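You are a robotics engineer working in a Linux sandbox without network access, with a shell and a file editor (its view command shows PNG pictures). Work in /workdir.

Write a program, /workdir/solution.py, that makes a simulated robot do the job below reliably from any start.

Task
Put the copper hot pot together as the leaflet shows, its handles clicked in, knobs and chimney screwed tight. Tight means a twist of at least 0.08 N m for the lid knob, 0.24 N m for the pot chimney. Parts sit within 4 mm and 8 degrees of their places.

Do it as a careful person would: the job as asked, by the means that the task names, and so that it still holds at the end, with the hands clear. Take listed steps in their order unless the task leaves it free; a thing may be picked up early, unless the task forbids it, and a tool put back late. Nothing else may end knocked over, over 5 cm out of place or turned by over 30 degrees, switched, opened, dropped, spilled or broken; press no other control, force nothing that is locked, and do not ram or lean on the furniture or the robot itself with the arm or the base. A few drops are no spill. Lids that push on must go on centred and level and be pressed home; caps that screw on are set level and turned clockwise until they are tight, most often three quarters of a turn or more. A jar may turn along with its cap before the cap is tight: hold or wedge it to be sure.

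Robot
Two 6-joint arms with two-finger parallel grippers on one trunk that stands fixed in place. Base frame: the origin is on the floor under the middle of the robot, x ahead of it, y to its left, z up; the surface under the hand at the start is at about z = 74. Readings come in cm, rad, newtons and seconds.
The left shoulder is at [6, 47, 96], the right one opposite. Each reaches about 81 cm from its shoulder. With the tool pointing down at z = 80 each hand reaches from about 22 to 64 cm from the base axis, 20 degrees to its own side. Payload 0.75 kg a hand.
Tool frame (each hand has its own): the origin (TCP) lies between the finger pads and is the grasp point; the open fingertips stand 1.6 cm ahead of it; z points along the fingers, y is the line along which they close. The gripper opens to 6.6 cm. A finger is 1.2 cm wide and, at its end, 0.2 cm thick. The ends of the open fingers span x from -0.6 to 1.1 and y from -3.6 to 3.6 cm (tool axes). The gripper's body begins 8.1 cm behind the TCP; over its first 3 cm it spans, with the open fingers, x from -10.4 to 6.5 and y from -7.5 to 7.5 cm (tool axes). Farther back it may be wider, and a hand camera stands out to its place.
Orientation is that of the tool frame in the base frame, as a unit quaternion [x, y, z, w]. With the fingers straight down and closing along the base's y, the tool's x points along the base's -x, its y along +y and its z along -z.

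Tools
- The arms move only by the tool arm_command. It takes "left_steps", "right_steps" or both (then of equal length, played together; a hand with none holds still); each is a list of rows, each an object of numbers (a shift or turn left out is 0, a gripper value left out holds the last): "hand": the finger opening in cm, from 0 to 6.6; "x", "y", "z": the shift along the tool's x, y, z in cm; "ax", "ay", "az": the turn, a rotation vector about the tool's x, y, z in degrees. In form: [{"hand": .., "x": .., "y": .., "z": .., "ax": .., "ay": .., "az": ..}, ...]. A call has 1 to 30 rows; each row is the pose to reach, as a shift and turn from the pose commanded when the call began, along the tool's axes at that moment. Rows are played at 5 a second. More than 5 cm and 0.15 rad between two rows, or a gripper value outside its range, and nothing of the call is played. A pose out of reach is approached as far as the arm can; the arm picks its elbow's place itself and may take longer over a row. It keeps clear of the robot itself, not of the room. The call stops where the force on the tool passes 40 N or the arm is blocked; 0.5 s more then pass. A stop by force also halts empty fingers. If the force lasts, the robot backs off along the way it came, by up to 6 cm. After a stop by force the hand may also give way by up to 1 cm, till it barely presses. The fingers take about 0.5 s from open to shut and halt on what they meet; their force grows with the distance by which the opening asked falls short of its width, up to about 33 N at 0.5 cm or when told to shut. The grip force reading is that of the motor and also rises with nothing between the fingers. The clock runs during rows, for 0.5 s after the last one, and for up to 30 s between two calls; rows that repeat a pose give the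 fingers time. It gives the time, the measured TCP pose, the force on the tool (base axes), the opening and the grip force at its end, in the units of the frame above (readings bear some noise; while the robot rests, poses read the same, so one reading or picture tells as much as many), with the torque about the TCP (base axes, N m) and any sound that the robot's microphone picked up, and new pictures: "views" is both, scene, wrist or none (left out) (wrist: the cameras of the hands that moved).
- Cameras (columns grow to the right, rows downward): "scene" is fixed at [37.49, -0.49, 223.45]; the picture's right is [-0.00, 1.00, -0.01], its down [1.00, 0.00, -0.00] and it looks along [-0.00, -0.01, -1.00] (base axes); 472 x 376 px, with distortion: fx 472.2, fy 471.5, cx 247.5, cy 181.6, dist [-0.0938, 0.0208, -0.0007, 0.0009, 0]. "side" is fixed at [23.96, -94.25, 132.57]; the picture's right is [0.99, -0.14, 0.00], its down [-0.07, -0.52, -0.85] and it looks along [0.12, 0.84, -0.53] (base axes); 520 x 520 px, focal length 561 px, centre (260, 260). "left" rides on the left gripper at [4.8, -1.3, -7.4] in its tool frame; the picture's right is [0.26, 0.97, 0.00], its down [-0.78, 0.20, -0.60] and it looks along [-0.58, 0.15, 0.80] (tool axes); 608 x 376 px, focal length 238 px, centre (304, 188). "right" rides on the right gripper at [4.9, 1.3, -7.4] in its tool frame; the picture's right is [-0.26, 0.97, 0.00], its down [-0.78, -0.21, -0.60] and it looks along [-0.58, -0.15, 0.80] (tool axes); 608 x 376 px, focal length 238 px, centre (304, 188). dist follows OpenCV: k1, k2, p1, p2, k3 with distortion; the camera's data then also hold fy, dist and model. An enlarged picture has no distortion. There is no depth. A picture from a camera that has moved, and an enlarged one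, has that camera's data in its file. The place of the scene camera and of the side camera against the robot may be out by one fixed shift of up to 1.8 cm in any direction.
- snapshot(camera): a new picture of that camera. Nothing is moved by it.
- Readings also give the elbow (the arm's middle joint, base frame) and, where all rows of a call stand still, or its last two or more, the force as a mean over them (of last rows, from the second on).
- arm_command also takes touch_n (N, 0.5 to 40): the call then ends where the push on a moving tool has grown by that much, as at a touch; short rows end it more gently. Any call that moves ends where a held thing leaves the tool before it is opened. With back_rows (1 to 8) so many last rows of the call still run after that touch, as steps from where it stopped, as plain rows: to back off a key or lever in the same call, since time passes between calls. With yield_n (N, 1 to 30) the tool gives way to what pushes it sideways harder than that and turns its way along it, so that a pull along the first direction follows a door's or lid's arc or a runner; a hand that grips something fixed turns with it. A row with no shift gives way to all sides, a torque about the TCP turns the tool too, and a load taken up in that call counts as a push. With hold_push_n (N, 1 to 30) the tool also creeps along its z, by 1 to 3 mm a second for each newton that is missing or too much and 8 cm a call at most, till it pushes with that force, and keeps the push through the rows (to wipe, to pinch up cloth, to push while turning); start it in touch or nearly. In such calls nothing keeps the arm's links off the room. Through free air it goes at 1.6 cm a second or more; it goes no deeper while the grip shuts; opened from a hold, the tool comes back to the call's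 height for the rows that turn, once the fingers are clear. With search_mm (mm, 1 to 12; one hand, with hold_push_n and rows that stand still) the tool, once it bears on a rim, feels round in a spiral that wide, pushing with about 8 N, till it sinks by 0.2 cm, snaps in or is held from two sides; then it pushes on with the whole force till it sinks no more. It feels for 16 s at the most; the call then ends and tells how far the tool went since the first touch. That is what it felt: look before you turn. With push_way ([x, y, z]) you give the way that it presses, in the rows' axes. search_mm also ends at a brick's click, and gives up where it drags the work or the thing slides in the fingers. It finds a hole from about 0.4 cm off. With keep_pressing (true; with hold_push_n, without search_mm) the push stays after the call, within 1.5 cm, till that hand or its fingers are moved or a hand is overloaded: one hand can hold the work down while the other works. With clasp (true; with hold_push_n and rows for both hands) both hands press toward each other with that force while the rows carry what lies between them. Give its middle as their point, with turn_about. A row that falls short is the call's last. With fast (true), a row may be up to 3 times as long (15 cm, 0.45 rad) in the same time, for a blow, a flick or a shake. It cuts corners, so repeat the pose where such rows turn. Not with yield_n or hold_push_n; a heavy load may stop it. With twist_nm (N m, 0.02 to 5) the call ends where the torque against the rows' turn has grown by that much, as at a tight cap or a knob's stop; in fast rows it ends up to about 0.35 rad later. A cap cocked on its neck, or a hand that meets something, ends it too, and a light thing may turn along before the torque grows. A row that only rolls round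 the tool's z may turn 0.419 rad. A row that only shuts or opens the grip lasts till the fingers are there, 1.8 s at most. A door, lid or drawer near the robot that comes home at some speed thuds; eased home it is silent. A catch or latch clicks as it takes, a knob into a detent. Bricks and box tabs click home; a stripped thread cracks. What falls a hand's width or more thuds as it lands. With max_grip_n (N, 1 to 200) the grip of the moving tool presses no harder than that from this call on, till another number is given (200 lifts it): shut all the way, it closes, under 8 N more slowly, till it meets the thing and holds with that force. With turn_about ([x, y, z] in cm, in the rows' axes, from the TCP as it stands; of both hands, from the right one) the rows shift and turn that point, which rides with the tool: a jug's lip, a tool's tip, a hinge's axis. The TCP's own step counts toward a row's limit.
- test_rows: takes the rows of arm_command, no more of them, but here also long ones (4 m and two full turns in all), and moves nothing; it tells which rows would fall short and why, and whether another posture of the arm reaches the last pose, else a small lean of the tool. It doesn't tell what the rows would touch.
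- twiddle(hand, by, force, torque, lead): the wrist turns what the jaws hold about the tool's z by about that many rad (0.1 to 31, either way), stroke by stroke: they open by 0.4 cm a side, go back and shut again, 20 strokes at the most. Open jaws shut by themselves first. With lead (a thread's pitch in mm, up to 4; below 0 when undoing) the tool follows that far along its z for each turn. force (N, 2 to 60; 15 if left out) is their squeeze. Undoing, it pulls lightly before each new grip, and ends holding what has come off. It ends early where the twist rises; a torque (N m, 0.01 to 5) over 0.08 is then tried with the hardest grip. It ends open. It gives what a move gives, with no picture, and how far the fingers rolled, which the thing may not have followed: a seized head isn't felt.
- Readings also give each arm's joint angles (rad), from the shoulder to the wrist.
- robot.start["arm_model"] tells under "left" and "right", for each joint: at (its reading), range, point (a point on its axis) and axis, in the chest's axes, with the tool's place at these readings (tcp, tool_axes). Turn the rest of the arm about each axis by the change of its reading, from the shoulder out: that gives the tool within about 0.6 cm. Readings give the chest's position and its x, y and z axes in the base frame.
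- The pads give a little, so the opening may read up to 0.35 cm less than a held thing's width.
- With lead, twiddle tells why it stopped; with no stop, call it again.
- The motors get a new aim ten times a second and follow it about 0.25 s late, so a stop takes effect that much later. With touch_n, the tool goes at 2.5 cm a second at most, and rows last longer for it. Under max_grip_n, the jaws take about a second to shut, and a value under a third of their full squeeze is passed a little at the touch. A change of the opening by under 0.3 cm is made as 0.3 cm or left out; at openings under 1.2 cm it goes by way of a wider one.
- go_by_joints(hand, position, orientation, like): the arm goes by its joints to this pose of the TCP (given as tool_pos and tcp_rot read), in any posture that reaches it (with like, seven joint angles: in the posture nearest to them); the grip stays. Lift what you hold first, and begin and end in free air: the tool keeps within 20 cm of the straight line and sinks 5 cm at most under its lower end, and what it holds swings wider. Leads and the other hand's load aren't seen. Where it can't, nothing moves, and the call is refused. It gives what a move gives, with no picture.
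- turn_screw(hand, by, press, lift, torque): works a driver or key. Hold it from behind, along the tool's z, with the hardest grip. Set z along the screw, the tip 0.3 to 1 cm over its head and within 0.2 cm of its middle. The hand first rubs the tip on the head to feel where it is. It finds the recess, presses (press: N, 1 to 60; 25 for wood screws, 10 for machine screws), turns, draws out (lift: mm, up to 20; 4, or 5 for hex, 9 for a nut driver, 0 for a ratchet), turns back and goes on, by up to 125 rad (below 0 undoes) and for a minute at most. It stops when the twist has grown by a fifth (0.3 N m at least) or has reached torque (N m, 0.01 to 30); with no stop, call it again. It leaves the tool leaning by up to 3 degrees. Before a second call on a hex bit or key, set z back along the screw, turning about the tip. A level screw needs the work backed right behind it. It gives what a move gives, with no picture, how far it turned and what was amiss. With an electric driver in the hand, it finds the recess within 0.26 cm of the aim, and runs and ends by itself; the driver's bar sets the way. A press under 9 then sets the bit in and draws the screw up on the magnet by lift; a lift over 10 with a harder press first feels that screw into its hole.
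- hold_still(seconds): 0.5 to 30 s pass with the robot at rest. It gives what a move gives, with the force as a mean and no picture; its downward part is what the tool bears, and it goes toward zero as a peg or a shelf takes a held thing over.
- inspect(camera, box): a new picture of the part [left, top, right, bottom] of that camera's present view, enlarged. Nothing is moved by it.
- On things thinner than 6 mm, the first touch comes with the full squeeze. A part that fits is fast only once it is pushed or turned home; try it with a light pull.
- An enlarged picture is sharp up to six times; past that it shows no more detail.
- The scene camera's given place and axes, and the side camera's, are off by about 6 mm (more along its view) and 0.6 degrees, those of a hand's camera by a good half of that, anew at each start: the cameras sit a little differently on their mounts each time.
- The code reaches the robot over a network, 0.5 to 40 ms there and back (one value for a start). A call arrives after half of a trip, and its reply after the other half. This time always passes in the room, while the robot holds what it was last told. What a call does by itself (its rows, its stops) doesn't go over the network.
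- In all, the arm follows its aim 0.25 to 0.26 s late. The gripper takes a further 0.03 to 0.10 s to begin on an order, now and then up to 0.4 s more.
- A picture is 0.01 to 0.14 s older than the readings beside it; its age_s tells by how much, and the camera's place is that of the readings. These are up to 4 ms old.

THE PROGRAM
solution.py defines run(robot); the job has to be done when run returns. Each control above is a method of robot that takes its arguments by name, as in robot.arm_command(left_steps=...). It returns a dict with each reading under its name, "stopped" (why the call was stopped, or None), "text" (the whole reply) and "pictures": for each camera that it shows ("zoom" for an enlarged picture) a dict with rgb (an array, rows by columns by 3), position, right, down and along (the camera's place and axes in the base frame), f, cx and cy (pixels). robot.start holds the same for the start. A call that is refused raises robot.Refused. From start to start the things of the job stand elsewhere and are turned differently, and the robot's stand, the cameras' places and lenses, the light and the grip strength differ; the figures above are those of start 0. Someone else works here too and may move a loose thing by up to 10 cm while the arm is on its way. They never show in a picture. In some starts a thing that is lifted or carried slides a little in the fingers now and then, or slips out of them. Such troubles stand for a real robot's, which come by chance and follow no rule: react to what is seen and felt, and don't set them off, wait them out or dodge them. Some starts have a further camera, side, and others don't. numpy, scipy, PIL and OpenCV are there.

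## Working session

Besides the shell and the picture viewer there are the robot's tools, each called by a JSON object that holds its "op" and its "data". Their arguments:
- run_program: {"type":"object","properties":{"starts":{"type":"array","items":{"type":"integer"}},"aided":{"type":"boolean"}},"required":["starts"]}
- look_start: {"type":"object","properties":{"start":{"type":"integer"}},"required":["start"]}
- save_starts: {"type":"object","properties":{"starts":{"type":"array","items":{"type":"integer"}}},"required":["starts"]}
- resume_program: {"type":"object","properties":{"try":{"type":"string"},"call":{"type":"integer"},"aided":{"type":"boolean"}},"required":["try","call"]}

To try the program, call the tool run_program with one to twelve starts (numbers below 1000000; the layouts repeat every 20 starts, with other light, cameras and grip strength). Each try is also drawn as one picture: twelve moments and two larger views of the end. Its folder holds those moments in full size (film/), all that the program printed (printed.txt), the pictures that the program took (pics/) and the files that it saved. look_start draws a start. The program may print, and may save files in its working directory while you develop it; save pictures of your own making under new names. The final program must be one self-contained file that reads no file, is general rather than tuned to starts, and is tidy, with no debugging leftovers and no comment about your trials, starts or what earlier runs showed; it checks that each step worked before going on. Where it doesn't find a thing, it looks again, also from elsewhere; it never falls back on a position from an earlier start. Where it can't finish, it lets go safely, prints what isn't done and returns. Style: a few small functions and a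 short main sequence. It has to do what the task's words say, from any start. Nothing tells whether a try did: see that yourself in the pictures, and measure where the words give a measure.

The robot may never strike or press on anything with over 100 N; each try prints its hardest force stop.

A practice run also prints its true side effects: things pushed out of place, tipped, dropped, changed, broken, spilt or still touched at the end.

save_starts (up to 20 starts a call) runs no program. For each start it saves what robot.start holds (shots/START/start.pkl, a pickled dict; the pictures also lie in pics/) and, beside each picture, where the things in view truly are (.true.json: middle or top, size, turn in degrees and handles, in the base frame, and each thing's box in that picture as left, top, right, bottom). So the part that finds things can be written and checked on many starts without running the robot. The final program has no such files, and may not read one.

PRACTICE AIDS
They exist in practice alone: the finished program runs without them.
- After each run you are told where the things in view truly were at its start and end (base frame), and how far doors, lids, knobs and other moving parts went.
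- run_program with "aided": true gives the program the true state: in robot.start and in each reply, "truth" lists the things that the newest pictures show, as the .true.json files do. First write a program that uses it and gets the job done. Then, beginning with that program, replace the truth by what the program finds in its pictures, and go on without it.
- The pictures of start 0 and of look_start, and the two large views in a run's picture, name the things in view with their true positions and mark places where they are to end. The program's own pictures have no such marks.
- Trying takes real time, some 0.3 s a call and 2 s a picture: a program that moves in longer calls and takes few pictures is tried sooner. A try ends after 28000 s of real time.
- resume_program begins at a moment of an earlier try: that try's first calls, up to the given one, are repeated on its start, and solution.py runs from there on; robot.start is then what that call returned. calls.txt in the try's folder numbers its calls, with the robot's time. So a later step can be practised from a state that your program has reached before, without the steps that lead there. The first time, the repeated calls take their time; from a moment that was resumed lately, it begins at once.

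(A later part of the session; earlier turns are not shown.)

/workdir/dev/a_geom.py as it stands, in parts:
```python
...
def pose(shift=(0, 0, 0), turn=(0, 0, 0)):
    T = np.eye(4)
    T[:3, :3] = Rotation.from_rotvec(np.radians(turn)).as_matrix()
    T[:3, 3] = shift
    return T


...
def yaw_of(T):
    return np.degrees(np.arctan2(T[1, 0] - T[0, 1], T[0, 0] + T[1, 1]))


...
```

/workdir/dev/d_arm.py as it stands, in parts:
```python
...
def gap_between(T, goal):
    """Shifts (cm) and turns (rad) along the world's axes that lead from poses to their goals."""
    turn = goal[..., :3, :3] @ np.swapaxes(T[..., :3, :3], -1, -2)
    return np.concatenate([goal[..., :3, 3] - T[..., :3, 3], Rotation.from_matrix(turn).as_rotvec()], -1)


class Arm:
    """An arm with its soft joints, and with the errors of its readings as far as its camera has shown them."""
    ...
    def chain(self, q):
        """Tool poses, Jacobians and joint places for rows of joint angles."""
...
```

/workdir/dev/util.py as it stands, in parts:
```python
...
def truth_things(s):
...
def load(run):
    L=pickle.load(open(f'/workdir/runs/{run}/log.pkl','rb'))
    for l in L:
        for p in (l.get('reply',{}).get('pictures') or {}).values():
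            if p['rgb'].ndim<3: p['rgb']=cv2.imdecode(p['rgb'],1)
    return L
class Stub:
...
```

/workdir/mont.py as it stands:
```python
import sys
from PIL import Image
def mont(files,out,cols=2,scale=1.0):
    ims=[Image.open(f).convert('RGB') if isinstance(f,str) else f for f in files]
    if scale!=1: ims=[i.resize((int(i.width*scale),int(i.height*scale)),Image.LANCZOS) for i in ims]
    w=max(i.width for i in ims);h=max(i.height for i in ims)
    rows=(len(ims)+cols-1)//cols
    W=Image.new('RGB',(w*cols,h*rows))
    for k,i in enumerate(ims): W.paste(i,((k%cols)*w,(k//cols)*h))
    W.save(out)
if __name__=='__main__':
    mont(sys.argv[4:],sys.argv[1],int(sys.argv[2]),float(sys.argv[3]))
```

```bash
cd /workdir/dev; cat c_vision.py d_arm.py
```

```text
# ---------------------------------------------------------------- fitting shapes to pictures

class View:
    """A picture, its camera's pose and its colour gradients."""

    def __init__(self, picture, camera):
        self.rgb, self.camera = np.ascontiguousarray(picture["rgb"], np.uint8), camera
        self.f, self.centre = picture["f"], np.array([picture["cx"], picture["cy"]]) - .5
        self.size = np.array(self.rgb.shape[1::-1])
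        if "dist" in picture:
            lens = [np.array([[self.f, 0, self.centre[0]], [0, fy, self.centre[1]], [0, 0, 1]])
                    for fy in (picture["fy"], self.f)]
            self.rgb = cv2.undistort(self.rgb, lens[0], np.array(picture["dist"], float), None, lens[1])
        light = cv2.GaussianBlur(np.log(self.rgb.astype(np.float32) + 25), (0, 0), 1.)
        self.dx, self.dy = [cv2.Sobel(light, cv2.CV_32F, *d, scale=1 / 8) for d in ((1, 0), (0, 1))]
        self.grain, self.fields = max(float(np.median(norm(self.dx, axis=2))), .002), {}

    def pixels(self, local):
        return self.f * local[..., :2] / np.maximum(local[..., 2:], .1) + self.centre

    def project(self, points):
        return self.pixels(apply(inv(self.camera), points))

    def on_level(self, pixels, z):
        ray = np.c_[(np.atleast_2d(pixels) - self.centre) / self.f, np.ones(len(np.atleast_2d(pixels)))]
        ray = ray @ self.camera[:3, :3].T
        return self.camera[:3, 3] + ray * ((z - self.camera[2, 3]) / ray[:, 2:])

    def hidden(self, points, things):
        """Which points lie behind a surface of the things."""
        local = apply(inv(self.camera), points)
        uv = self.pixels(local)
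        covered = np.zeros(len(points), bool)
        for shape, T in things if len(points) else ():
            corners = apply(inv(self.camera) @ T, shape.points)[shape.faces]
            corners = corners[(corners[..., 2].min(1) > .3) & (corners[..., 2].min(1) < local[:, 2].max())]
            flat = self.pixels(corners)
            low, high = flat.min(1), flat.max(1)
            near = np.flatnonzero(((low < uv.max(0)) & (high > uv.min(0))).all(1))
            i, k = np.nonzero((uv[:, :1] > low[near, 0]) & (uv[:, :1] < high[near, 0])
                              & (uv[:, 1:] > low[near, 1]) & (uv[:, 1:] < high[near, 1]))
            d = flat[near[k]] - uv[i, None]
            share = d[:, [1, 2, 0], 0] * d[:, [2, 0, 1], 1] - d[:, [1, 2, 0], 1] * d[:, [2, 0, 1], 0]
            share /= share.sum(1, keepdims=True) + 1e-12
            nearness = (share / corners[near[k], :, 2]).sum(1)
            covered[i[(share > 1e-6).all(1) & (nearness * (local[i, 2] - .06) > 1)]] = True
        return covered

    def marks(self, shape, T, things, spacing=5.):
        """Visible points along a shape's lines: the ends of their edges and how far along they lie."""
        lines = shape.lines(apply(inv(T), self.camera[:3, 3]))
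        ends = apply(inv(self.camera) @ T, shape.points)[lines]
        ahead = ends[..., 2].max(1) > 1
        lines, ends = lines[ahead], ends[ahead]
        length = np.minimum(norm(np.diff(self.pixels(ends), axis=1)[:, 0], axis=1), 3000)
        total = np.r_[0, np.cumsum(length)]
        places = np.arange(spacing / 2, total[-1], spacing)
        k = np.searchsorted(total, places) - 1
        t = ((places - total[k]) / length[k])[:, None]
        local = ends[k, 0] * (1 - t) + ends[k, 1] * t
        uv = self.pixels(local)
        keep = np.flatnonzero((local[:, 2] > 1) & (uv > 4).all(1) & (uv < self.size - 5).all(1))
        keep = keep[~self.hidden(apply(self.camera, local[keep]), things)]
        return lines[k[keep]], t[keep]

    def outline(self, shape, T, things, spacing=5.):
        """The same as points in the shape's frame, with their pixels and the lines' normals there."""
        lines, t = self.marks(shape, T, things, spacing)
        a, b = shape.points[lines.T]
        points = a + (b - a) * t
        uv = self.project(apply(T, points))
        along = self.project(apply(T, points + (b - a) * 1e-3)) - uv
        return points, uv, along[:, ::-1] * (-1, 1) / (norm(along, axis=1, keepdims=True) + 1e-12)

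    def edges_across(self, uv, normal, reach):
        """The clearest picture edges along each normal: their offsets and their strengths (0 to 1)."""
        steps = np.arange(-reach - 1, reach + 2)
        along = normal[:, ::-1] * (1, -1)
        gx = gy = 0
        for side in (-2, 0, 2):
            grid = ((uv + side * along)[:, None] + steps[:, None] * normal[:, None]).astype(np.float32)
            gx = gx + cv2.remap(self.dx, grid, None, cv2.INTER_LINEAR) / 3
            gy = gy + cv2.remap(self.dy, grid, None, cv2.INTER_LINEAR) / 3
        across, aslant = [norm(gx * w[:, :1, None] + gy * w[:, 1:, None], axis=2) for w in (normal, along)]
        before, here, after = across[:, :-2], across[:, 1:-1], across[:, 2:]
        height = np.where((here > before) & (here >= after), np.maximum(here - 2 * aslant[:, 1:-1], 0), 0)
        offset = steps[1:-1] + np.clip((after - before) / (2 * np.maximum(2 * here - before - after, 1e-9)), -.5, .5)
        best = np.argsort(-height, axis=1)[:, :2 + reach // 2]
        height = np.take_along_axis(height, best, 1) / self.grain
        return np.take_along_axis(offset, best, 1), height ** 2 / (height ** 2 + 9) * (height / (height + 6)) ** .5

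    def agreement(self, uv, normal, blur):
        """How well picture edges run through these pixels, square to these normals (up to 1)."""
        if blur not in self.fields:
            xx, yy, xy = (self.dx ** 2).sum(2), (self.dy ** 2).sum(2), (self.dx * self.dy).sum(2)
            field = np.dstack([xx - yy, 2 * xy]) / (xx + yy + (4 * self.grain) ** 2)[..., None]
            field = cv2.GaussianBlur(field, (0, 0), blur) * max(1., .7 * blur)
            field /= np.maximum(1, norm(field, axis=2, keepdims=True))
            self.fields[blur] = np.pad(field, ((1, 1), (1, 1), (0, 0)))
        u, v = np.moveaxis(np.clip(np.rint(uv + 1), 0, self.size + 1).astype(int), -1, 0)
        field = self.fields[blur][v, u]
        return field[..., 0] * (normal[..., 0] ** 2 - normal[..., 1] ** 2) + field[..., 1] * 2 * normal.prod(-1)

    def pull(self, points, normal):
        """Pixels that each point moves along its normal for a cm of shift along the world's axes."""
        local = apply(inv(self.camera), points)
        slope = np.c_[normal, -(normal * local[:, :2]).sum(1) / local[:, 2]] * self.f / local[:, 2:]
        return slope @ self.camera[:3, :3].T


def settle(J, offsets, strength, known, guess, widths):
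    """Least squares in which each point takes the edges near it, more and more narrowly."""
    x = np.zeros(J.shape[1])
    for width in widths:
        liking = strength * np.exp(-.5 * ((offsets - (J @ x)[:, None]) / width) ** 2)
        total = liking.sum(1) + 1e-9
        weight = total / (total + .25) / (4 * width) ** 2
        information = J.T @ (J * weight[:, None]) + known
        x = np.linalg.solve(information, J.T @ (weight * (liking * offsets).sum(1) / total) + known @ guess)
    return x, information, total / (total + .25)


def fit(views, things, blockers, frame, spread, reaches=(8, 4, 3), motion=np.eye(4)):
    """The rigid motion that lays the things on their pictures, the share of their lines found, and its doubt.

    It is expected to stay within spread (cm and degrees) along and about the axes of frame."""
    known = np.diag(np.asarray(spread, float) ** -2.)
    for reach in reaches:
        placed = [(shape, motion @ T) for shape, T in things]
        pivot, rows = motion @ frame, []
        for view in views:
            for shape, T in placed:
                points, uv, normal = view.outline(shape, T, placed + blockers)
                if len(points):
                    points = apply(T, points)
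                    pull = view.pull(points, normal) @ pivot[:3, :3]
                    J = np.c_[pull, np.radians(np.cross(apply(inv(pivot), points), pull))]
                    rows.append((J, *view.edges_across(uv, normal, reach)))
        if not rows:
            return motion, 0., np.asarray(spread, float)
        back = inv(pivot) @ frame
        x, information, found = settle(*map(np.vstack, zip(*rows)), known, np.r_[back[:3, 3], turn_of(back)],
                                       np.geomspace(reach / 2, max(.7, reach / 6), 12))
        motion = pivot @ pose(x[:3], x[3:]) @ inv(frame)
    return motion, found.mean(), np.sqrt(np.diag(inv(information)))


def seek(view, things, blockers, motions, blur=2., most=400):
    """How well the things' lines meet picture edges after each of the rigid motions."""
    points, tangents = [], []
    for shape, T in things:
        lines, t = view.marks(shape, T, things + blockers, 4.)
        a, b = apply(T, shape.points)[lines.T]
        points.append(a + (b - a) * t)
        tangents.append((b - a) / norm(b - a, axis=1, keepdims=True))
    points, tangents = np.vstack(points), np.vstack(tangents)
    if len(points) < 8:
        return np.zeros(len(motions))
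    points, tangents = [p[::len(p) // most + 1].astype(np.float32) for p in (points, tangents)]
    scores = []
    for batch in np.array_split((inv(view.camera) @ np.array(motions)).astype(np.float32), len(motions) // 500 + 1):
        turn = batch[:, :3, :3].transpose(0, 2, 1)
        local = points @ turn + batch[:, None, :3, 3]
        uv = view.pixels(local)
        along = view.pixels(local + .05 * tangents @ turn) - uv
        normal = along[..., ::-1] * (-1, 1) / (norm(along, axis=2, keepdims=True) + 1e-9)
        scores.append(view.agreement(uv, normal, blur).mean(1))
    return np.concatenate(scores)


def lattice(frame, *axes):
    """All motions with these shifts and turns along and about the axes of frame."""
    grid = np.stack(np.meshgrid(*axes, indexing="ij"), -1).reshape(-1, 6)
    motions = np.tile(np.eye(4), (len(grid), 1, 1))
    motions[:, :3, :3] = Rotation.from_rotvec(np.radians(grid[:, 3:])).as_matrix()
    motions[:, :3, 3] = grid[:, :3]
    return frame @ motions @ inv(frame)


def span(half, step):
    n = int(np.ceil(half / step))
    return np.arange(-n, n + 1) * step


# ---------------------------------------------------------------- the arms

JOINTS = [0, 1, 3, 4, 5, 6]
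LEVER = np.array([1, 1, 1, 10, 10, 10.])
# A joint rests off its aim (mrad) by its sag, and trails it by its friction; both grow with the reach of the
# upper arm, the forearm and the hand (columns: constant, then per cm of each).
SAG = np.array([[0, 0, 0, 0], [0, .726, .42, .16], [0, 0, .15, .1], [0, 0, 0, 0], [1, 0, 0, .1], [0, 0, 0, 0]])
DRAG = np.array([[2.7, 0, 0, 0], [8.2, .363, .21, .08], [5, 0, .09, .05], [1.7, 0, 0, 0], [4, 0, 0, .05], [3, 0, 0, 0]])


class Mishap(Exception):
    """Something did not go as expected; the step has to be looked at afresh."""


def frame_of(axes, origin):
    T = np.eye(4)
    T[:3, :3], T[:3, 3] = Rotation.from_matrix(np.array(axes).T).as_matrix(), origin
    return T


def camera_of(picture):
    return frame_of([picture[k] for k in ("right", "down", "along")], picture["position"])


def gap_between(T, goal):
    """Shifts (cm) and turns (rad) along the world's axes that lead from poses to their goals."""
    turn = goal[..., :3, :3] @ np.swapaxes(T[..., :3, :3], -1, -2)
    return np.concatenate([goal[..., :3, 3] - T[..., :3, 3], Rotation.from_matrix(turn).as_rotvec()], -1)


class Arm:
    """An arm with its soft joints, and with the errors of its readings as far as its camera has shown them."""

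    def __init__(self, robot, side):
        self.robot, self.side = robot, side
        start, model = robot.start, robot.start["arm_model"][side]
        chest = frame_of(start["chest axes"], start["chest position"])
        self.zero, self.limits = np.array(model["at"])[JOINTS], np.array(model["range"])[JOINTS]
        self.pivots, axes = apply(chest, model["point"])[JOINTS], np.array(model["axis"])[JOINTS] @ chest[:3, :3].T
        self.axes, self.home = axes / norm(axes, axis=1, keepdims=True), chest @ frame_of(model["tool_axes"], model["tcp"])
        self.shoulder = self.pivots[1]
        self.given_mount = self.mount = inv(self.home) @ camera_of(start["pictures"][side])
        self.errors, self.trim = np.zeros(9), np.zeros((2, 6))
        self.q, self.aim = self.zero, None
        self.note(start)

    def chain(self, q):
        """Tool poses, Jacobians and joint places for rows of joint angles."""
        q = np.atleast_2d(q)
        turn, shift, axes, places = np.eye(3)[None], np.zeros((len(q), 3)), [], []
        for axis, pivot, angle in zip(self.axes, self.pivots, (q - self.zero).T):
            places.append(turn @ pivot + shift)
            turn = turn @ Rotation.from_rotvec(angle[:, None] * axis).as_matrix()
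            shift = places[-1] - turn @ pivot
            axes.append(turn @ axis)
        T = np.tile(np.eye(4), (len(q), 1, 1))
        T[:, :3, :3], T[:, :3, 3] = turn, shift
        T, axes, places = T @ self.home, np.stack(axes, 1), np.stack(places, 1)
        return T, np.concatenate([np.cross(axes, T[:, None, :3, 3] - places), axes], 2).transpose(0, 2, 1), places

    def true_chain(self, q):
        T, J, places = self.chain(q + self.errors[:6])
        T[:, :3, 3] += self.errors[6:]
        return T, J, places + self.errors[6:]

    def solve(self, goals, q, chain=None, rounds=12, damping=.02):
        """Joint angles near q for rows of poses, and by how much they miss them."""
        q = np.atleast_2d(q) + np.zeros((len(goals), 6))
        for _ in range(rounds):
            T, J, _ = (chain or self.true_chain)(q)
            miss, J = gap_between(T, goals) * LEVER, J * LEVER[:, None]
            back = J.transpose(0, 2, 1)
            step = np.linalg.solve(back @ J + damping ** 2 * np.eye(6), back @ miss[..., None])[..., 0]
            q = q + step / np.maximum(1, abs(step[:, :5]).max(1, keepdims=True) / .4)
            q[:, 2] = np.maximum(q[:, 2], .3)
        return q, norm(miss, axis=1)

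    def postures(self, goals):
        """The usual posture (elbow up, hand hanging) for rows of poses."""
        out = goals[:, :2, 3] - 20 * goals[:, :2, 2] - self.shoulder[:2]
        then = self.pivots[4, :2] - self.shoulder[:2]
        swing = wrap(np.arctan2(out[:, 1], out[:, 0]) - np.arctan2(then[1], then[0]), 2 * np.pi)
        q = np.tile([self.zero[0], .4, 1.6, 0, 1.1, 0], (len(goals), 1))
        q[:, 0] += swing * self.axes[0, 2]
        hand = np.swapaxes(self.true_chain(q)[0][:, :3, :3], 1, 2) @ goals[:, :3, :3]
        q[:, 5] = np.arctan2(hand[:, 1, 0] - hand[:, 0, 1], hand[:, 0, 0] + hand[:, 1, 1]) * np.sign(self.axes[5] @ self.home[:3, 2])
        q, miss = self.solve(goals, q, rounds=14, damping=.3)
        q[:, 5] = wrap(q[:, 5], 2 * np.pi)
        return q, miss

    def note(self, reply):
        """Takes in the readings of a reply."""
        read = lambda name: np.array(reply[f"{self.side}_{name}"])
        T = frame_of(Rotation.from_quat(read("tcp_rot")).as_matrix().T, read("tool_pos"))
        self.q = self.solve(T[None], read("joint angles")[JOINTS], self.chain, 3, .5)[0][0]
        self.gap, self.force, self.torque = float(read("finger_gap")), read("ft_force"), read("torque")

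    @property
    def tool(self):
        return self.true_chain(self.q)[0][0]

    def lag(self, q, way):
        """How far the joints stay off their aims while they turn these ways (-1 to 1)."""
        T, J, places = self.chain(q)
        outward = np.cross(J[:, 3:, 1], (0, 0, 1))
        stations = np.stack([places[:, 1], places[:, 2], places[:, 4], T[:, :3, 3]], 1)
        reach = np.c_[np.ones(len(q)), (np.diff(stations, axis=1) * outward[:, None]).sum(2)]
        return (reach @ SAG.T - way * (reach @ DRAG.T)) / 1000 + (1 + way) / 2 * self.trim[1] + (1 - way) / 2 * self.trim[0]

    def call(self, control, **arguments):
        reply = getattr(self.robot, control)(**arguments)
        self.note(reply)
        if reply["stopped"]:
            self.aim = None
            raise Mishap(f"the {self.side} arm stopped: {reply['stopped']}")
        return reply

    def swing_to(self, goal):
        """Goes by the joints through free air, which also makes the commanded pose known."""
        q = self.postures(goal[None])[0]
        aim = self.chain(q)[0][0]
        self.call("go_by_joints", hand=self.side, position=aim[:3, 3].tolist(),
                  orientation=Rotation.from_matrix(aim[:3, :3]).as_quat().tolist(), like=np.insert(q[0], 2, 0).tolist())
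        self.aim, self.aim_q = aim, q[0]

    def play(self, aims, rest=0, **options):
        """Sends joint aims as rows."""
        aims = np.vstack([aims] + [aims[-1]] * rest)
        for part in np.split(aims, range(30, len(aims), 30)):
            poses = self.chain(part)[0]
            rows = [dict(zip(("x", "y", "z", "ax", "ay", "az"), np.r_[D[:3, 3], turn_of(D)].tolist()), **options.get("grip", {}))
                    for D in inv(self.aim) @ poses]
            self.aim, self.aim_q = poses[-1], part[-1]
            self.call("arm_command", **{self.side + "_steps": rows}, **{k: v for k, v in options.items() if k != "grip"})

    def follow(self, path, speed, rest=3, **options):
        """Runs along rows of joint angles at a speed in cm/s, with each joint's aim ahead by its lag."""
        way = np.clip(np.diff(np.vstack([self.q, path]), axis=0) * len(path) / .0006, -1, 1)
        aims = np.vstack([self.aim_q, path - self.lag(path, way)])
        sent, meant = [gap_between(T[:-1], T[1:]) for T in (self.chain(aims)[0], self.chain(np.vstack([self.q, path]))[0])]
        rows = np.max([norm(sent[:, :3], axis=1) / 4.3, norm(sent[:, 3:], axis=1) / .13, norm(meant[:, :3], axis=1) * 5 / speed], 0)
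        rows = np.r_[0, np.cumsum(rows + 1e-9)]
        times = np.linspace(0, rows[-1], int(rows[-1]) + 2)[1:]
        self.play(np.array([np.interp(times, rows, a) for a in aims.T]).T, rest, **options)
        return way[-1]

    def line(self, q, end, count=12):
        """Joint angles between two postures that keep the tool on a straight line."""
        share = np.linspace(0, 1, count + 1)[:, None]
        path = q + share * (end - q)
        poses = self.true_chain(path)[0]
        poses[:, :3, 3] = poses[0, :3, 3] + share * (poses[-1, :3, 3] - poses[0, :3, 3])
        return self.solve(poses[1:], path[1:], rounds=4, damping=.5)[0]

    def move(self, *goals, speed=18., **options):
        """Goes through the poses on straight lines."""
        q, path = self.q, []
        for goal in goals:
            near = norm(gap_between(self.true_chain(q)[0][0], goal) * LEVER) < 4
            end, miss = self.solve(goal[None], q, damping=.3) if near else self.postures(goal[None])
            if miss[0] > 1:
                raise Mishap(f"a pose is out of the {self.side} arm's reach")
            path.append(self.line(q, end[0]))
            q = end[0]
        return self.follow(np.vstack(path), speed, **options)

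    def reach(self, goal, point=(0, 0, 0), within=.05, speed=10., tries=5):
        """Goes through free air to a pose and corrects till a point of the tool is there, sideways most of all."""
        way = self.move(goal, speed=speed)
        for left in range(tries, -1, -1):
            step = self.solve(goal[None], self.q, rounds=1, damping=3.)[0]
            self.trim = np.clip(self.trim - .6 * step_share(way) * (step - self.q), -.012, .012)
            miss = (apply(goal, point) - apply(self.tool, point)) * (1, 1, .3)
            if norm(miss) < within or not left:
                return norm(miss)
            way = self.follow(step, speed)

    def grip(self, gap, rest=3, **options):
        self.play(self.aim_q[None], rest, grip={"hand": float(gap)}, **options)


def step_share(way):
    return np.array([way < -.99, way > .99])
```

```bash
cd /workdir/dev; cat util.py hooks.py fake.py build.py p_probe1.py p_probe2.py t9.py t8.py plot.py
```

```text
import sys,pickle,json
sys.path[:0]=['/workdir/dev','/workdir']
from a_geom import *
exec(open('/workdir/dev/c_vision.py').read())
from PIL import Image, ImageDraw
from mont import mont
np.set_printoptions(precision=2,suppress=True,linewidth=170)
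def cam_of(p):
    T=np.eye(4); T[:3,:3]=Rotation.from_matrix(np.c_[p['right'],p['down'],p['along']]).as_matrix(); T[:3,3]=p['position']; return T
def overlay(v,things,scale=2,occ=(),spacing=3,text='',gamma=.7):
    im=cv2.resize((255*(v.rgb/255.)**gamma).astype(np.uint8),None,fx=scale,fy=scale,interpolation=cv2.INTER_CUBIC)
    for sh,T in things:
        _,uv,n=v.outline(sh,T,list(things)+list(occ),spacing)
        for u in uv: cv2.circle(im,tuple(np.round(((u+.5)*scale-.5)*16).astype(int)),10,(0,255,255),-1,cv2.LINE_AA,4)
    cv2.putText(im,str(text),(4,16),0,.5,(255,255,0),1)
    return Image.fromarray(im)
def tool_of(r,h):
    T=np.eye(4); T[:3,:3]=Rotation.from_quat(r[h+'_tcp_rot']).as_matrix(); T[:3,3]=r[h+'_tool_pos']; return T
def bundle(shots,models,groups,insts,free,rounds,verbose=True,spacing=4):
    """shots: dict(view, cam0, group, things=[(model, inst or None, T)], blockers=callable or list)
    groups: name -> dict(D=4x4 (camera = cam0 @ D), spread); insts: name -> dict(D, spread)
    models: name -> (fn, params); free: {model: [param names]}"""
    idx={};n=0
    for k in groups: idx['g',k]=n;n+=6
    for k in insts: idx['i',k]=n;n+=6
    for m in free:
        for k in free[m]: idx[m,k]=n;n+=1
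    p0={m:dict(models[m][1]) for m in free}
    for reach in rounds:
        sh={m:f(p) for m,(f,p) in models.items()}
        dP={m:{k:(models[m][0]({**models[m][1],k:models[m][1][k]+1e-3}).points-sh[m].points)/1e-3 for k in free[m]} for m in free}
        rows=[];own=[]
        for si,s in enumerate(shots):
            v=s['view']; v.camera=s['cam0']@groups[s['group']]['D']
            pl=[(sh[m],T@insts[i]['D'] if i else T) for m,i,T in s['things']]
            s['placed']=pl; bl=s['blockers'](v) if s.get('blockers') else []; s['bl']=bl
            for (m,i,_),(shape,T) in zip(s['things'],pl):
                lines,t=v.marks(shape,T,pl+bl,spacing)
                if s.get('keep') and len(t):
                    k=s['keep'](m,shape.points[lines[:,0]]*(1-t)+shape.points[lines[:,1]]*t); lines,t=lines[k],t[k]
                if not len(t): continue
                a,b=shape.points[lines.T]; pts=a+(b-a)*t; W=apply(T,pts); uv=v.project(W)
                al=v.project(apply(T,pts+(b-a)*1e-3))-uv; nr=al[:,::-1]*(-1,1)/(norm(al,axis=1,keepdims=True)+1e-12)
                pull=v.pull(W,nr); J=np.zeros((len(t),n))
                pc=pull@v.camera[:3,:3]; g=idx['g',s['group']]
                J[:,g:g+6]=-np.c_[pc,np.radians(np.cross(apply(inv(v.camera),W),pc))]
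                po=pull@T[:3,:3]
                if i: g=idx['i',i]; J[:,g:g+6]=np.c_[po,np.radians(np.cross(pts,po))]
                for k in free.get(m,()):
                    d=dP[m][k]; J[:,idx[m,k]]=((d[lines[:,0]]*(1-t)+d[lines[:,1]]*t)*po).sum(1)
                rows.append((J,*v.edges_across(uv,nr,reach))); own+= [si]*len(t)
        known=np.zeros(n);guess=np.zeros(n)
        for tag,G in(('g',groups),('i',insts)):
            for k,g in G.items():
                j=idx[tag,k]; known[j:j+6]=np.array(g['spread'],float)**-2.; B=inv(g['D']); guess[j:j+6]=np.r_[B[:3,3],turn_of(B)]
        for m in free:
            for k in free[m]: known[idx[m,k]]=1/.25**2; guess[idx[m,k]]=p0[m][k]-models[m][1][k]
        x,info,found=settle(*map(np.vstack,zip(*rows)),np.diag(known),guess,np.geomspace(reach/2,max(.7,reach/6),10))
        for tag,G in(('g',groups),('i',insts)):
            for k,g in G.items(): j=idx[tag,k]; g['D']=g['D']@pose(x[j:j+3],x[j+3:j+6])
        for m in free:
            for k in free[m]: models[m][1][k]+=x[idx[m,k]]
        own=np.array(own)
        if verbose: print('reach',reach,'found %.3f'%found.mean(),len(found))
    for si,s in enumerate(shots): s['found']=found[own==si].mean() if (own==si).any() else 0; s['view'].camera=s['cam0']@groups[s['group']]['D']
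    sd=np.sqrt(np.diag(inv(info)))
    if verbose:
        for m in free: print(m,' '.join(f"{k}={models[m][1][k]:.3f}"+(f"(±{sd[idx[m,k]]:.2f})" if sd[idx[m,k]]>.04 else '') for k in free[m]))
exec(open('/workdir/dev/b_shapes.py').read())
NAMES={'copper hot pot':'pot','ash pan':'pan','fire grate':'grate','charcoal stick':'charcoal','broth divider':'divider','half lid':'lid','draught pipe':'pipe','damper cap':'cap','loop handle':'handle','lid knob':'knob','pot chimney':'chimney'}
def truth_things(s):
    import glob
    seen={}
    for f in glob.glob(f'/workdir/shots/{s%20}/pics/*.true.json'):
        for t in json.load(open(f))['things']: seen[t['name'],tuple(t['centre'])]=t
    out=[]
    for k in sorted(seen):
        t=seen[k]; n=NAMES[t['name']]; T=at(*t['centre'][:2],t['foot_top_z'][0],t['yaw'])
        if n=='lid': T=T@at(0,5.02)
        if n=='handle': T=T@at(yaw=90)
        out.append((n,T))
    return out
exec(open('/workdir/dev/d_arm.py').read())
def load(run):
    L=pickle.load(open(f'/workdir/runs/{run}/log.pkl','rb'))
    for l in L:
        for p in (l.get('reply',{}).get('pictures') or {}).values():
            if p['rgb'].ndim<3: p['rgb']=cv2.imdecode(p['rgb'],1)
    return L
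class Stub:
    def __init__(s,start): s.start=start


# ================================================================ DEV HOOKS
import pickle as _pk, time as _tm, traceback as _tb
np.set_printoptions(precision=2, suppress=True, linewidth=170)
LOG = []
def mark(tag, **k):
    LOG.append(dict(name='mark', tag=tag, n=NCALL[0], **k))
NCALL = [0]
class Spy:
    def __init__(s, robot):
        s._r = robot; s.start = robot.start; s.Refused = robot.Refused
        LOG.append(dict(name='start', tag='', reply=_pack(robot.start), n=0))
    def __getattr__(s, name):
        def f(**k):
            r = getattr(s._r, name)(**k); NCALL[0] += 1
            LOG.append(dict(name=name, tag='', args=k, reply=_pack(r), n=NCALL[0], wall=_tm.time()))
            return r
        return f
def _pack(r):
    r = dict(r)
    if r.get('pictures'):
        r['pictures'] = {c: {**p, 'rgb': cv2.imencode('.png', np.ascontiguousarray(p['rgb']), [cv2.IMWRITE_PNG_COMPRESSION, 1])[1]} for c, p in r['pictures'].items()}
    return r
_run = run
def run(robot):
    try:
        _run(Spy(robot))
    except BaseException:
        print(_tb.format_exc()[-900:])
    finally:
        _pk.dump(LOG, open('log.pkl', 'wb'))
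import pickle,sys,numpy as np
sys.path.insert(0,'/workdir')
import solution as S
class Fake:
    class Refused(Exception): pass
    def __init__(s,n):
        s.start=pickle.load(open(f'/workdir/shots/{n}/start.pkl','rb')); s.A={h:S.Arm(s,h) for h in('left','right')}; s.r=dict(s.start); s.t=0
        import json,glob
        s.start['truth']=[t for f in glob.glob(f'/workdir/shots/{n}/pics/*.true.json') for t in json.load(open(f))['things']]
    def put(s,h,T):
        a=s.A[h]; q,m=a.solve(T[None],a.q); assert m[0]<.05,m; a.q=q[0]; a.aim=T
        assert (abs(q[0,3:])<3.05).all(),q
        s.r[h+'_tool_pos']=T[:3,3]; s.r[h+'_tcp_rot']=S.Rotation.from_matrix(T[:3,:3]).as_quat(); s.r[h+'_joint angles']=np.insert(q[0],2,0)
    def go_by_joints(s,hand,position,orientation,like):
        s.A[hand].q=np.array(like)[S.JOINTS]; s.put(hand,S.frame_of(S.Rotation.from_quat(orientation).as_matrix().T,position)); return dict(s.r)
    def arm_command(s,**k):
        for h in s.A:
            T0=P=s.A[h].aim
            for r in k.get(h+'_steps',[]):
                T=T0@S.pose([r[a] for a in 'xyz'],[r['a'+a] for a in 'xyz']); g=S.gap_between(P,T); P=T; s.t+=.2
                assert S.norm(g[:3])<5 and S.norm(g[3:])<.15,g
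                s.put(h,T)
        s.t+=.5
        return dict(s.r)
    def snapshot(s,camera): return {}
    def inspect(s,camera,box): return {}
if __name__=='__main__':
    f=Fake(0); S.run(f); print(f.t)
import sys
parts=sys.argv[1:]
open('/workdir/solution.py','w').write(''.join(open(f'/workdir/dev/{p}.py').read() for p in parts))

def hand_pose(place, heading=0., pitch=0.):
    return at(*place, heading) @ pose(turn=(0, 180 - pitch, 0))

def run(robot):
    A = {s: Arm(robot, s) for s in ('left', 'right')}
    truth = {}
    for t in robot.start['truth']: truth.setdefault(t['name'], []).append(np.array(t['centre']))
    for s, y in (('left', 1), ('right', -1)):
        A[s].swing_to(hand_pose((10, 22 * y, 105), -90 * y))
    robot.snapshot(camera='scene')
    p = robot.start['pictures']['scene']; v = View(p, camera_of(p))
    for y in (-46, -24, -2, 20, 40):
        c = v.project([[43, y, 76]])[0]; hh = v.f * 21 / norm(v.camera[:3, 3] - (43, y, 76)); hw = hh * v.size[0] / v.size[1]
        c = np.clip(c, (hw, hh), v.size - (hw, hh))
        robot.inspect(camera='scene', box=[int(round(a)) for a in (c[0] - hw, c[1] - hh, c[0] + hw, c[1] + hh)])
    rng = np.random.default_rng(int(p['f'] * 10))
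    pot = truth['copper hot pot'][0]
    for s, y in (('right', -1), ('left', 1)):
        a = A[s]
        a.move(hand_pose((22, 22 * y, 105), -30 * y)); a.grip(6.6); robot.snapshot(camera=s)
        for k in range(9):
            for _ in range(100):
                if k < 5: P = np.r_[rng.uniform(28, 52), rng.uniform(15, 48) * y, rng.uniform(86, 93)]
                else: P = np.r_[pot[:2] + rng.uniform(-9, 2, 2) * (1, -y), rng.uniform(93, 99)]
                az = np.degrees(np.arctan2(*(P - a.shoulder)[1::-1]))
                G = hand_pose(P, az + rng.uniform(-120, 120) * (k % 2) + rng.uniform(-30, 30), rng.uniform(0, 35) * (k % 2 == 0))
                q, miss = a.postures(G[None])
                if miss[0] < .05 and q[0, 2] > .75 and q[0, 4] > .4: break
            else: continue
            up = a.tool.copy(); up[2, 3] = max(up[2, 3], 97 if k >= 5 else 93)
            try:
                f0 = a.follow
                def spy(path, *x, **kw):
                    w = f0(path, *x, **kw); mark('follow', side=s, goal=path[-1], way=w, q=a.q.copy(), aim=a.aim_q.copy(), trim=a.trim.copy(), G=G, tool=a.tool); return w
                a.follow = spy
                if k == 5: a.move(hand_pose((26, 18 * y, 98), -50 * y), rest=0)
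                mark('reach', side=s, miss=a.reach(G, speed=18, within=.04))
                robot.snapshot(camera=s)
                if k % 2:
                    G = at(0, 0, -1) @ G
                    mark('reach', side=s, miss=a.reach(G, within=.04, tries=2))
            except Mishap as e: print(e)
            del a.follow
        a.move(hand_pose((10, 22 * y, 105), -90 * y))

def hand_pose(place, heading=0., pitch=0.):
    return at(*place, heading) @ pose(turn=(0, 180 - pitch, 0))

def run(robot):
    A = {s: Arm(robot, s) for s in ('left', 'right')}
    A['left'].swing_to(hand_pose((40, 47, 95), 0))
    A['right'].swing_to(hand_pose((40, -47, 95), 30))
    def both(tag, **k):
        robot.arm_command(left_steps=[k] * 3, right_steps=[k] * 3); LOG[-1]['tag'] = tag
    for ax, step, pre in (('az', .1, 3), ('ax', .1, 3), ('ay', .1, 4), ('y', .02, 1), ('x', -.02, -3), ('z', .02, 3)):
        both('pre', **{ax: pre})
        for i in range(18): both(ax, **{ax: step})
import sys,glob
sys.path.insert(0,'dev')
from util import *
M=pickle.load(open('dev/mounts.pkl','rb'))
out=[]
for s in map(int,sys.argv[2:]):
    L=load(f'007_start{s}'); A={h:Arm(Stub(L[0]['reply']),h) for h in('left','right')}
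    base=truth_things(s); last={}
    for l in L[1:]:
        r=l.get('reply')
        if not r: continue
        if 'left_tool_pos' in r:
            for a in A.values(): a.note(r)
        for h,p in (r.get('pictures') or {}).items():
            if h not in A: continue
            a=A[h]; th=[]
            for n,T in base:
                for t in r['truth']:
                    if n=='pot' and NAMES[t['name']]=='pot': T=at(*t['centre'][:2],74,t['yaw'])
                th.append((SHAPES[n],T))
            C=camera_of(p); tool=C@inv(a.given_mount); mount=a.given_mount@M[s,h]
            q=a.solve(tool[None],a.q,a.chain,4,.01)[0][0]
            guess=tool@last.get(h,np.eye(4))
            v=View(p,guess@mount); F=Shape(*finger_pieces(a.gap))
            bl=lambda:[(F,v.camera@inv(mount))]
            ms=lattice(guess,[0],[0],[0],span(6,1),span(6,1),span(8,2))
            sc=seek(v,th,bl(),ms,3.); v.camera=inv(ms[sc.argmax()])@v.camera
            for k in range(4):
                m,found,sd=fit([v],th,bl(),v.camera,[1,1,1,3,3,3],(8,) if k<2 else (3,)); v.camera=inv(m)@v.camera
            true=v.camera@inv(mount); D=inv(tool)@true
            if found>.42: last[h]=D
            print(s,h,'%.2f'%found,np.round(D[:3,3]*10,1),np.round(turn_of(D),1),sd.round(3),flush=True)
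            out.append(dict(s=s,h=h,q=q,tool=tool,true=true,found=found,sd=sd,mount=mount))
pickle.dump(out,open(sys.argv[1],'wb'))
import sys
sys.path.insert(0,'dev')
from util import *
from scipy.optimize import least_squares
R=pickle.load(open('dev/lagdata.pkl','rb'))
keep=abs(R['q']-R['goal']).max(1)<.04
R={k:v[keep] for k,v in R.items()}
mask=np.array([[0,0,0,0],[1,1,1,1],[1,0,1,1],[0,0,0,0],[1,0,0,1],[0,0,0,0]],bool); maskd=mask.copy(); maskd[:,0]=True; maskd[3,3]=True
def unpack(x):
    S=np.zeros((6,4));D=np.zeros((6,4)); S[mask]=x[:mask.sum()]; D[maskd]=x[mask.sum():-12]; return S,D,x[-12:-6],x[-6:]
big=abs(R['goal']-R['q0'])>.02
def pred(x):
    S,D,soft,extra=unpack(x); sag=R['reach']@S.T/1000; drag=R['reach']@D.T/1000
    push=R['aim']+sag-R['q0']
    small=R['q0']+push-np.clip(push,-drag,drag)*(1-soft)
    return np.where(big,R['aim']+sag-R['way']*(drag+extra/1000),small)
def res(x): return (np.einsum('nij,nj->ni',R['J'],pred(x)-R['q'])*[10,10,10,100,100,100]).ravel()
x0=np.r_[SAG[mask],DRAG[maskd],np.zeros(12)]
print('before',res(x0).reshape(-1,6).std(0))
r=least_squares(lambda x:np.r_[res(x),(x-x0)*np.where(x0>.9,.3,3)],x0,loss='soft_l1')
S,D,soft,extra=unpack(r.x); print(np.round(S,3).tolist(),np.round(D,3).tolist(),soft,extra,sep='\n')
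E=res(r.x).reshape(-1,6); b=big.any(1); print('big',E[b].std(0),'small',E[~b].std(0))
bend=R['q'][:,2]
for lo,hi in((.3,.9),(.9,1.2),(1.2,1.6),(1.6,3)):
    k=(bend>lo)&(bend<hi); print(lo,hi,k.sum(),E[k].std(0))
import numpy as np, cv2
from PIL import Image
COL=[(220,30,30),(20,140,20),(30,60,220),(200,120,0),(160,0,180),(0,160,170),(90,90,90)]
def plot(series,title='',w=420,h=230,lines=True,ylim=None):
    im=np.full((h,w,3),255,np.uint8)
    X=np.concatenate([np.asarray(s[0],float) for s in series]);Y=np.concatenate([np.asarray(s[1],float) for s in series])
    x0,x1=X.min(),X.max()+1e-9;y0,y1=ylim or (Y.min(),Y.max()+1e-9)
    P=lambda x,y:(int(40+(x-x0)/(x1-x0)*(w-48)),int(h-18-(y-y0)/(y1-y0)*(h-34)))
    def ticks(a,b):
        s=10**np.floor(np.log10((b-a)/3)); s*=1 if (b-a)/s<7 else 2 if (b-a)/s<15 else 5
        return np.arange(np.ceil(a/s)*s,b,s)
    for y in ticks(y0,y1): cv2.line(im,P(x0,y),P(x1,y),(220,220,220)); cv2.putText(im,'%g'%round(y,5),(0,P(x0,y)[1]+4),0,.38,(0,0,0))
    for x in ticks(x0,x1): cv2.line(im,P(x,y0),P(x,y1),(220,220,220)); cv2.putText(im,'%g'%round(x,5),(P(x,y0)[0]-8,h-3),0,.38,(0,0,0))
    for s,c in zip(series,COL*5):
        p=[P(x,y) for x,y in zip(*s[:2])]
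        if lines: cv2.polylines(im,[np.array(p)],False,c,1,cv2.LINE_AA)
        for u in p: cv2.circle(im,u,2,c,-1)
    cv2.putText(im,title,(44,11),0,.42,(0,0,0))
    return Image.fromarray(im)
```

View /workdir/start0/pics/000_scene.png

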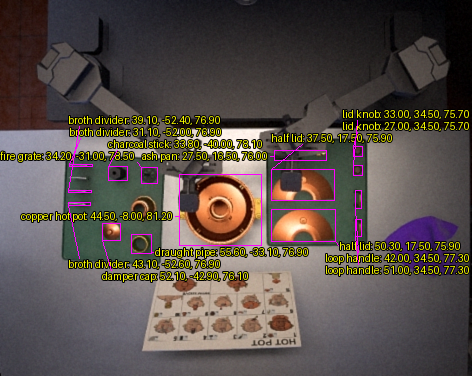

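View /workdir/start0/pics/000_side.png

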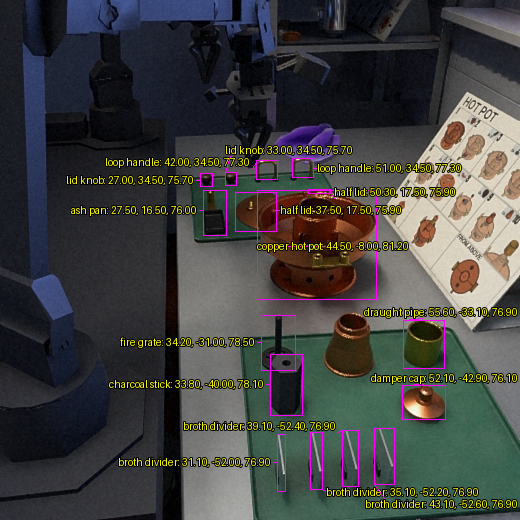

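```bash
cd /workdir; cat > dev/t10.py <<'E'
import sys
sys.path.insert(0,'dev')
from util import *
D=pickle.load(open('dev/cal_a.pkl','rb'))+pickle.load(open('dev/cal_b.pkl','rb'))
from scipy.optimize import least_squares
allr={}
for s in sorted({d['s'] for d in D}):
    st=pickle.load(open(f'shots/{s}/start.pkl','rb'))
    for h in('left','right'):
        a=Arm(Stub(st),h); R=[d for d in D if d['s']==s and d['h']==h and d['found']>.42 and d['sd'][:3].max()<.12]
        if len(R)<5: print(s,h,len(R)); continue
        q=np.array([d['q'] for d in R]); true=np.array([d['true'] for d in R])
        T,J,places=a.chain(q)
        outward=np.cross(J[:,3:,1],(0,0,1)); stations=np.stack([places[:,1],places[:,2],places[:,4],T[:,:3,3]],1)
        reach=(np.diff(stations,axis=1)*outward[:,None]).sum(2)
        def model(x,kind):
            dq=np.tile(x[:6],(len(q),1))
            if 'f' in kind:
                dq[:,1]+=x[15]*(reach@[.523,.464,.266])/25; dq[:,2]+=x[16]*(reach@[0,.464,.266])/15; dq[:,4]+=x[17]*reach[:,2]/10
            T=a.chain(q+dq)[0]
            if 'b' in kind: T[:,:3,3]+=x[6:9]
            if 't' in kind: T=T@pose(x[9:12],x[12:15])
            return T
        W=np.array([10,10,10,57.3*3,57.3*3,57.3*3])
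        pri=np.r_[[1/.05]*6,[1/.5]*3,[1/.3]*3,[1/2]*3,[1/.03]*3]
        line=f'{s:2d} {h:5s} n{len(R)} '
        for kind in('','b','t','bt','btf'):
            r=least_squares(lambda x:np.r_[(gap_between(model(x,kind),true)*W).ravel(),x*pri],np.zeros(18),loss='soft_l1')
            e=gap_between(model(r.x,kind),true); allr.setdefault(kind,[]).append(e)
            line+=f'| {kind} %.1fmm %.2fd '%(np.sqrt((e[:,:3]**2).mean())*10,np.sqrt((e[:,3:]**2).mean())*57.3)
            if kind=='bt': xs=r.x
        print(line); print('     ',np.degrees(xs[:6]).round(1),(xs[6:12]*10).round(1),xs[12:15].round(1),np.degrees(r.x[15:]).round(1))
for k,e in allr.items(): e=np.vstack(e); print(k,np.median(abs(e),0)*1.48*[10,10,10,57,57,57])
E
OMP_NUM_THREADS=1 python3 dev/t10.py
```

```text
0 left 2
 0 right n5 |  1.3mm 0.26d | b 0.7mm 0.18d | t 0.8mm 0.21d | bt 0.5mm 0.16d | btf 0.5mm 0.13d 
      [ 0.3  0.2  0.5 -1.  -2.5  1.3] [-5.7  1.   2.5 -1.1 -0.6 -1.3] [-0.1 -0.1  0.6] [-0.1  0.3 -0.3]
1 left 4
 1 right n6 |  1.4mm 0.21d | b 0.5mm 0.20d | t 1.0mm 0.21d | bt 0.2mm 0.18d | btf 0.3mm 0.17d 
      [-0.8  0.3 -0.7  2.3 -0.7 -0.4] [-5.6 -2.4  1.  -0.9  1.3  0.6] [ 0.1  0.2 -0.2] [-0.2 -0.2 -0. ]
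 4 left  n6 |  0.6mm 0.30d | b 0.4mm 0.26d | t 0.5mm 0.17d | bt 0.3mm 0.13d | btf 0.3mm 0.13d 
      [ 1.3  0.2  0.1 -3.5 -1.3 -1.8] [-3.7 -1.9  1.   0.3  0.3  0.8] [-0.3  0.5  0.8] [ 0.1 -0.1 -0. ]
 4 right n6 |  0.6mm 0.12d | b 0.5mm 0.11d | t 0.5mm 0.10d | bt 0.5mm 0.08d | btf 0.5mm 0.08d 
      [ 0.5 -0.3  0.3 -1.7 -0.8 -1.2] [-2.   1.8 -1.   0.1  0.7 -0.7] [ 0.   0.1 -0.6] [-0.2 -0.1 -0. ]
 8 left  n5 |  0.5mm 0.08d | b 0.5mm 0.08d | t 0.3mm 0.08d | bt 0.3mm 0.08d | btf 0.2mm 0.08d 
      [-0.4 -0.5  0.1  1.1 -0.3  0.8] [-1.2  0.  -1.1 -0.2 -0.9  1.3] [ 0.1  0.1 -0.4] [-0.3 -0.2 -0.1]
 8 right n6 |  0.5mm 0.13d | b 0.4mm 0.13d | t 0.4mm 0.09d | bt 0.3mm 0.09d | btf 0.3mm 0.08d 
      [-0.7 -0.1  0.4  2.4 -1.   2.5] [-0.7 -0.5  1.1 -0.2  0.1 -0.6] [ 0.2 -0.   1. ] [-0.   0.1 -0.1]
10 left  n6 |  2.0mm 0.36d | b 1.1mm 0.37d | t 1.3mm 0.31d | bt 0.9mm 0.31d | btf 0.8mm 0.32d 
      [ 0.7 -0.6  1.  -0.4 -0.1 -0.8] [ 6.1  3.   2.3 -0.8  0.5  2.6] [0.6 0.1 0.4] [-0.3 -0.2 -0. ]
10 right 3
14 left  n6 |  1.7mm 0.25d | b 0.4mm 0.19d | t 1.5mm 0.21d | bt 0.4mm 0.18d | btf 0.4mm 0.17d 
      [ 1.1 -0.2  0.7 -3.1  2.4  1. ] [11.2 -2.8  0.6 -0.4  0.2  0.8] [-0.1  0.  -0.5] [ 0.5 -0.3  0.1]
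14 right n5 |  1.1mm 0.11d | b 0.7mm 0.09d | t 0.5mm 0.07d | bt 0.4mm 0.07d | btf 0.4mm 0.07d 
      [-0.6  0.1 -0.3  1.4  2.2 -0.8] [ 4.3 -1.   0.7 -0.5  1.6  0.2] [-0.1  0.  -0.4] [-0.2 -0.2  0.1]
16 left 3
16 right n9 |  0.5mm 0.17d | b 0.3mm 0.16d | t 0.5mm 0.12d | bt 0.2mm 0.09d | btf 0.2mm 0.09d 
      [ 0.2  0.1  0.  -1.2 -1.1 -0.3] [-3.2  2.1  0.7  0.1 -0.4  0.4] [-0.1  0.3 -0.1] [ 0.1 -0.3 -0. ]
18 left  n7 |  0.7mm 0.20d | b 0.6mm 0.17d | t 0.6mm 0.13d | bt 0.5mm 0.12d | btf 0.4mm 0.13d 
      [-0.2 -0.6  0.3  1.   0.  -0.3] [ 1.5  0.1 -0.4  0.5 -0.3  1. ] [0.2 0.3 0.1] [-0.  -1.   0.2]
18 right n6 |  0.7mm 0.19d | b 0.4mm 0.14d | t 0.5mm 0.16d | bt 0.4mm 0.13d | btf 0.3mm 0.13d 
      [-1.2 -0.1 -0.5  3.2  1.8  2.2] [ 3.1 -1.2 -0.6  0.1 -0.4  0.5] [-0.2 -0.   0.9] [-0.5  0.1 -0. ]
 [0.66 0.74 0.76 0.23 0.24 0.1 ]
b [0.46 0.56 0.46 0.15 0.18 0.1 ]
t [0.56 0.51 0.51 0.17 0.16 0.1 ]
bt [0.34 0.32 0.35 0.13 0.14 0.08]
btf [0.35 0.29 0.31 0.12 0.14 0.1 ]
```

```bash
cd /workdir
cat > dev/t11.py <<'E'
import sys
sys.path.insert(0,'dev')
from util import *
for s in range(20):
    th=truth_things(s); d={}
    for n,T in th: d.setdefault(n,[]).append(T)
    f=lambda n,k=0:'%s(%.0f,%.0f,%.0f)'%(n[:3],*d[n][k][:2,3],yaw_of(d[n][k])) if n in d and len(d[n])>k else n[:3]+'-'
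    print(s,f('pot'),f('pan'),f('lid'),f('lid',1),f('knob'),f('handle',1),f('grate'),f('charcoal'),f('divider'),f('pipe'),f('cap'))
E
python3 dev/t11.py
```

```text
0 pot(44,-8,-90) pan(28,16,-180) lid(43,18,-90) lid(55,18,-90) kno(27,34,-90) han(51,34,0) gra(34,-31,-93) cha(34,-40,-93) div(31,-52,-93) pip(56,-33,-93) cap(52,-43,-93)
1 pot(50,-8,-90) pan(33,18,178) lid(48,18,-92) lid(61,18,-92) kno(33,36,-92) han(57,35,-2) gra(40,-28,-105) cha(38,-37,-105) div(32,-48,-105) pip(60,-35,-105) cap(55,-44,-105)
2 pot(44,-13,-90) pan(28,12,180) lid(43,13,-90) lid(55,13,-90) kno(27,30,-90) han(51,30,0) gra(34,-33,-87) cha(34,-42,-87) div(33,-54,-87) pip(55,-33,-87) cap(53,-43,-87)
3 pot(50,-3,-90) pan(32,22,-180) lid(47,22,-90) lid(60,22,-90) kno(32,40,-90) han(56,40,0) gra(38,-25,-100) cha(36,-34,-100) div(32,-46,-100) pip(59,-30,-100) cap(54,-39,-100)
4 pot(44,-3,-90) pan(27,23,-13) lid(42,23,-92) lid(55,23,-92) kno(27,41,-92) han(51,40,-2) gra(34,-26,-94) cha(34,-35,-94) div(31,-47,-94) pip(56,-29,-94) cap(52,-38,-94)
5 pot(46,2,-90) pan(28,26,180) lid(43,28,-90) lid(55,28,-90) kno(27,44,-90) han(51,44,0) gra(30,-21,-82) cha(31,-30,-82) div(31,-42,-82) pip(51,-19,-82) cap(50,-30,-82)
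6 pot(44,-3,-90) pan(30,22,179) lid(45,23,-91) lid(57,23,-91) kno(29,40,-91) han(53,40,-1) gra(34,-23,-92) cha(33,-32,-92) div(31,-44,-92) pip(55,-25,-92) cap(52,-35,-92)
7 pot(46,0,-180) pan(32,26,180) lid(48,28,-90) lid(60,28,-90) kno(32,44,-90) han(56,44,0) gra(38,-20,-92) cha(38,-28,-92) div(36,-40,-92) pip(60,-21,-92) cap(56,-31,-92)
8 pot(40,2,-5) pan(33,27,179) lid(48,28,-91) lid(61,27,-91) kno(32,45,-91) han(56,44,-1) gra(34,-21,-88) cha(35,-30,-88) div(33,-42,-88) pip(56,-21,-88) cap(53,-31,-88)
9 pot(44,2,-90) pan(28,26,180) lid(43,28,-90) lid(55,28,-90) kno(27,44,-90) han(51,44,0) gra(32,-18,-98) cha(30,-27,-98) div(27,-39,-98) pip(53,-22,-98) cap(48,-32,-98)
10 pot(53,2,-172) pan(32,26,-180) lid(47,28,-90) lid(60,28,-90) kno(32,44,-90) han(56,44,0) gra(38,-22,-90) cha(38,-31,-90) div(36,-43,-90) pip(59,-23,-90) cap(56,-33,-90)
11 pot(50,-8,-90) pan(32,17,-177) lid(47,19,-87) lid(60,19,-87) kno(31,35,-87) han(55,36,3) gra(40,-28,-100) cha(38,-37,-100) div(34,-48,-100) pip(61,-33,-100) cap(56,-42,-100)
12 pot(44,-3,-90) pan(28,22,180) lid(43,22,-90) lid(55,22,-90) kno(27,40,-90) han(51,40,0) gra(34,-23,-102) cha(32,-32,-102) div(28,-43,-102) pip(55,-28,-102) cap(50,-38,-102)
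13 pot(48,2,3) pan(28,27,179) lid(43,27,-91) lid(56,27,-91) kno(28,45,-91) han(52,44,-1) gra(30,-19,-90) cha(30,-28,-90) div(28,-40,-90) pip(51,-20,-90) cap(48,-30,-90)
14 pot(46,2,-174) pan(32,26,180) lid(48,28,-90) lid(60,28,-90) kno(32,44,-90) han(56,44,0) gra(38,-19,-85) cha(39,-28,-85) div(38,-40,-85) pip(60,-18,-85) cap(58,-29,-85)
15 pot(50,2,-90) pan(32,26,180) lid(48,28,-90) lid(60,28,-90) kno(32,44,-90) han(56,44,0) gra(39,-20,-88) cha(39,-29,-88) div(38,-41,-88) pip(61,-20,-88) cap(58,-30,-88)
16 pot(54,-3,-90) pan(36,20,5) lid(51,23,-89) lid(64,24,-89) kno(35,40,-89) han(59,40,1) gra(39,-23,-87) cha(39,-32,-87) div(38,-44,-87) pip(60,-23,-87) cap(58,-33,-87)
17 pot(50,-3,-90) pan(32,23,179) lid(47,24,-91) lid(60,23,-91) kno(32,41,-91) han(56,40,-1) gra(36,-26,-92) cha(35,-34,-92) div(33,-47,-92) pip(57,-27,-92) cap(54,-37,-92)
18 pot(50,2,-90) pan(31,27,-179) lid(46,28,-89) lid(59,28,-89) kno(31,45,-89) han(55,45,1) gra(40,-18,-106) cha(38,-27,-106) div(32,-38,-106) pip(60,-25,-106) cap(55,-34,-106)
19 pot(44,1,-3) pan(32,26,-178) lid(46,27,-88) lid(59,28,-88) kno(30,44,-88) han(54,45,2) gra(34,-20,-91) cha(33,-29,-91) div(31,-41,-91) pip(55,-21,-91) cap(52,-31,-91)
```

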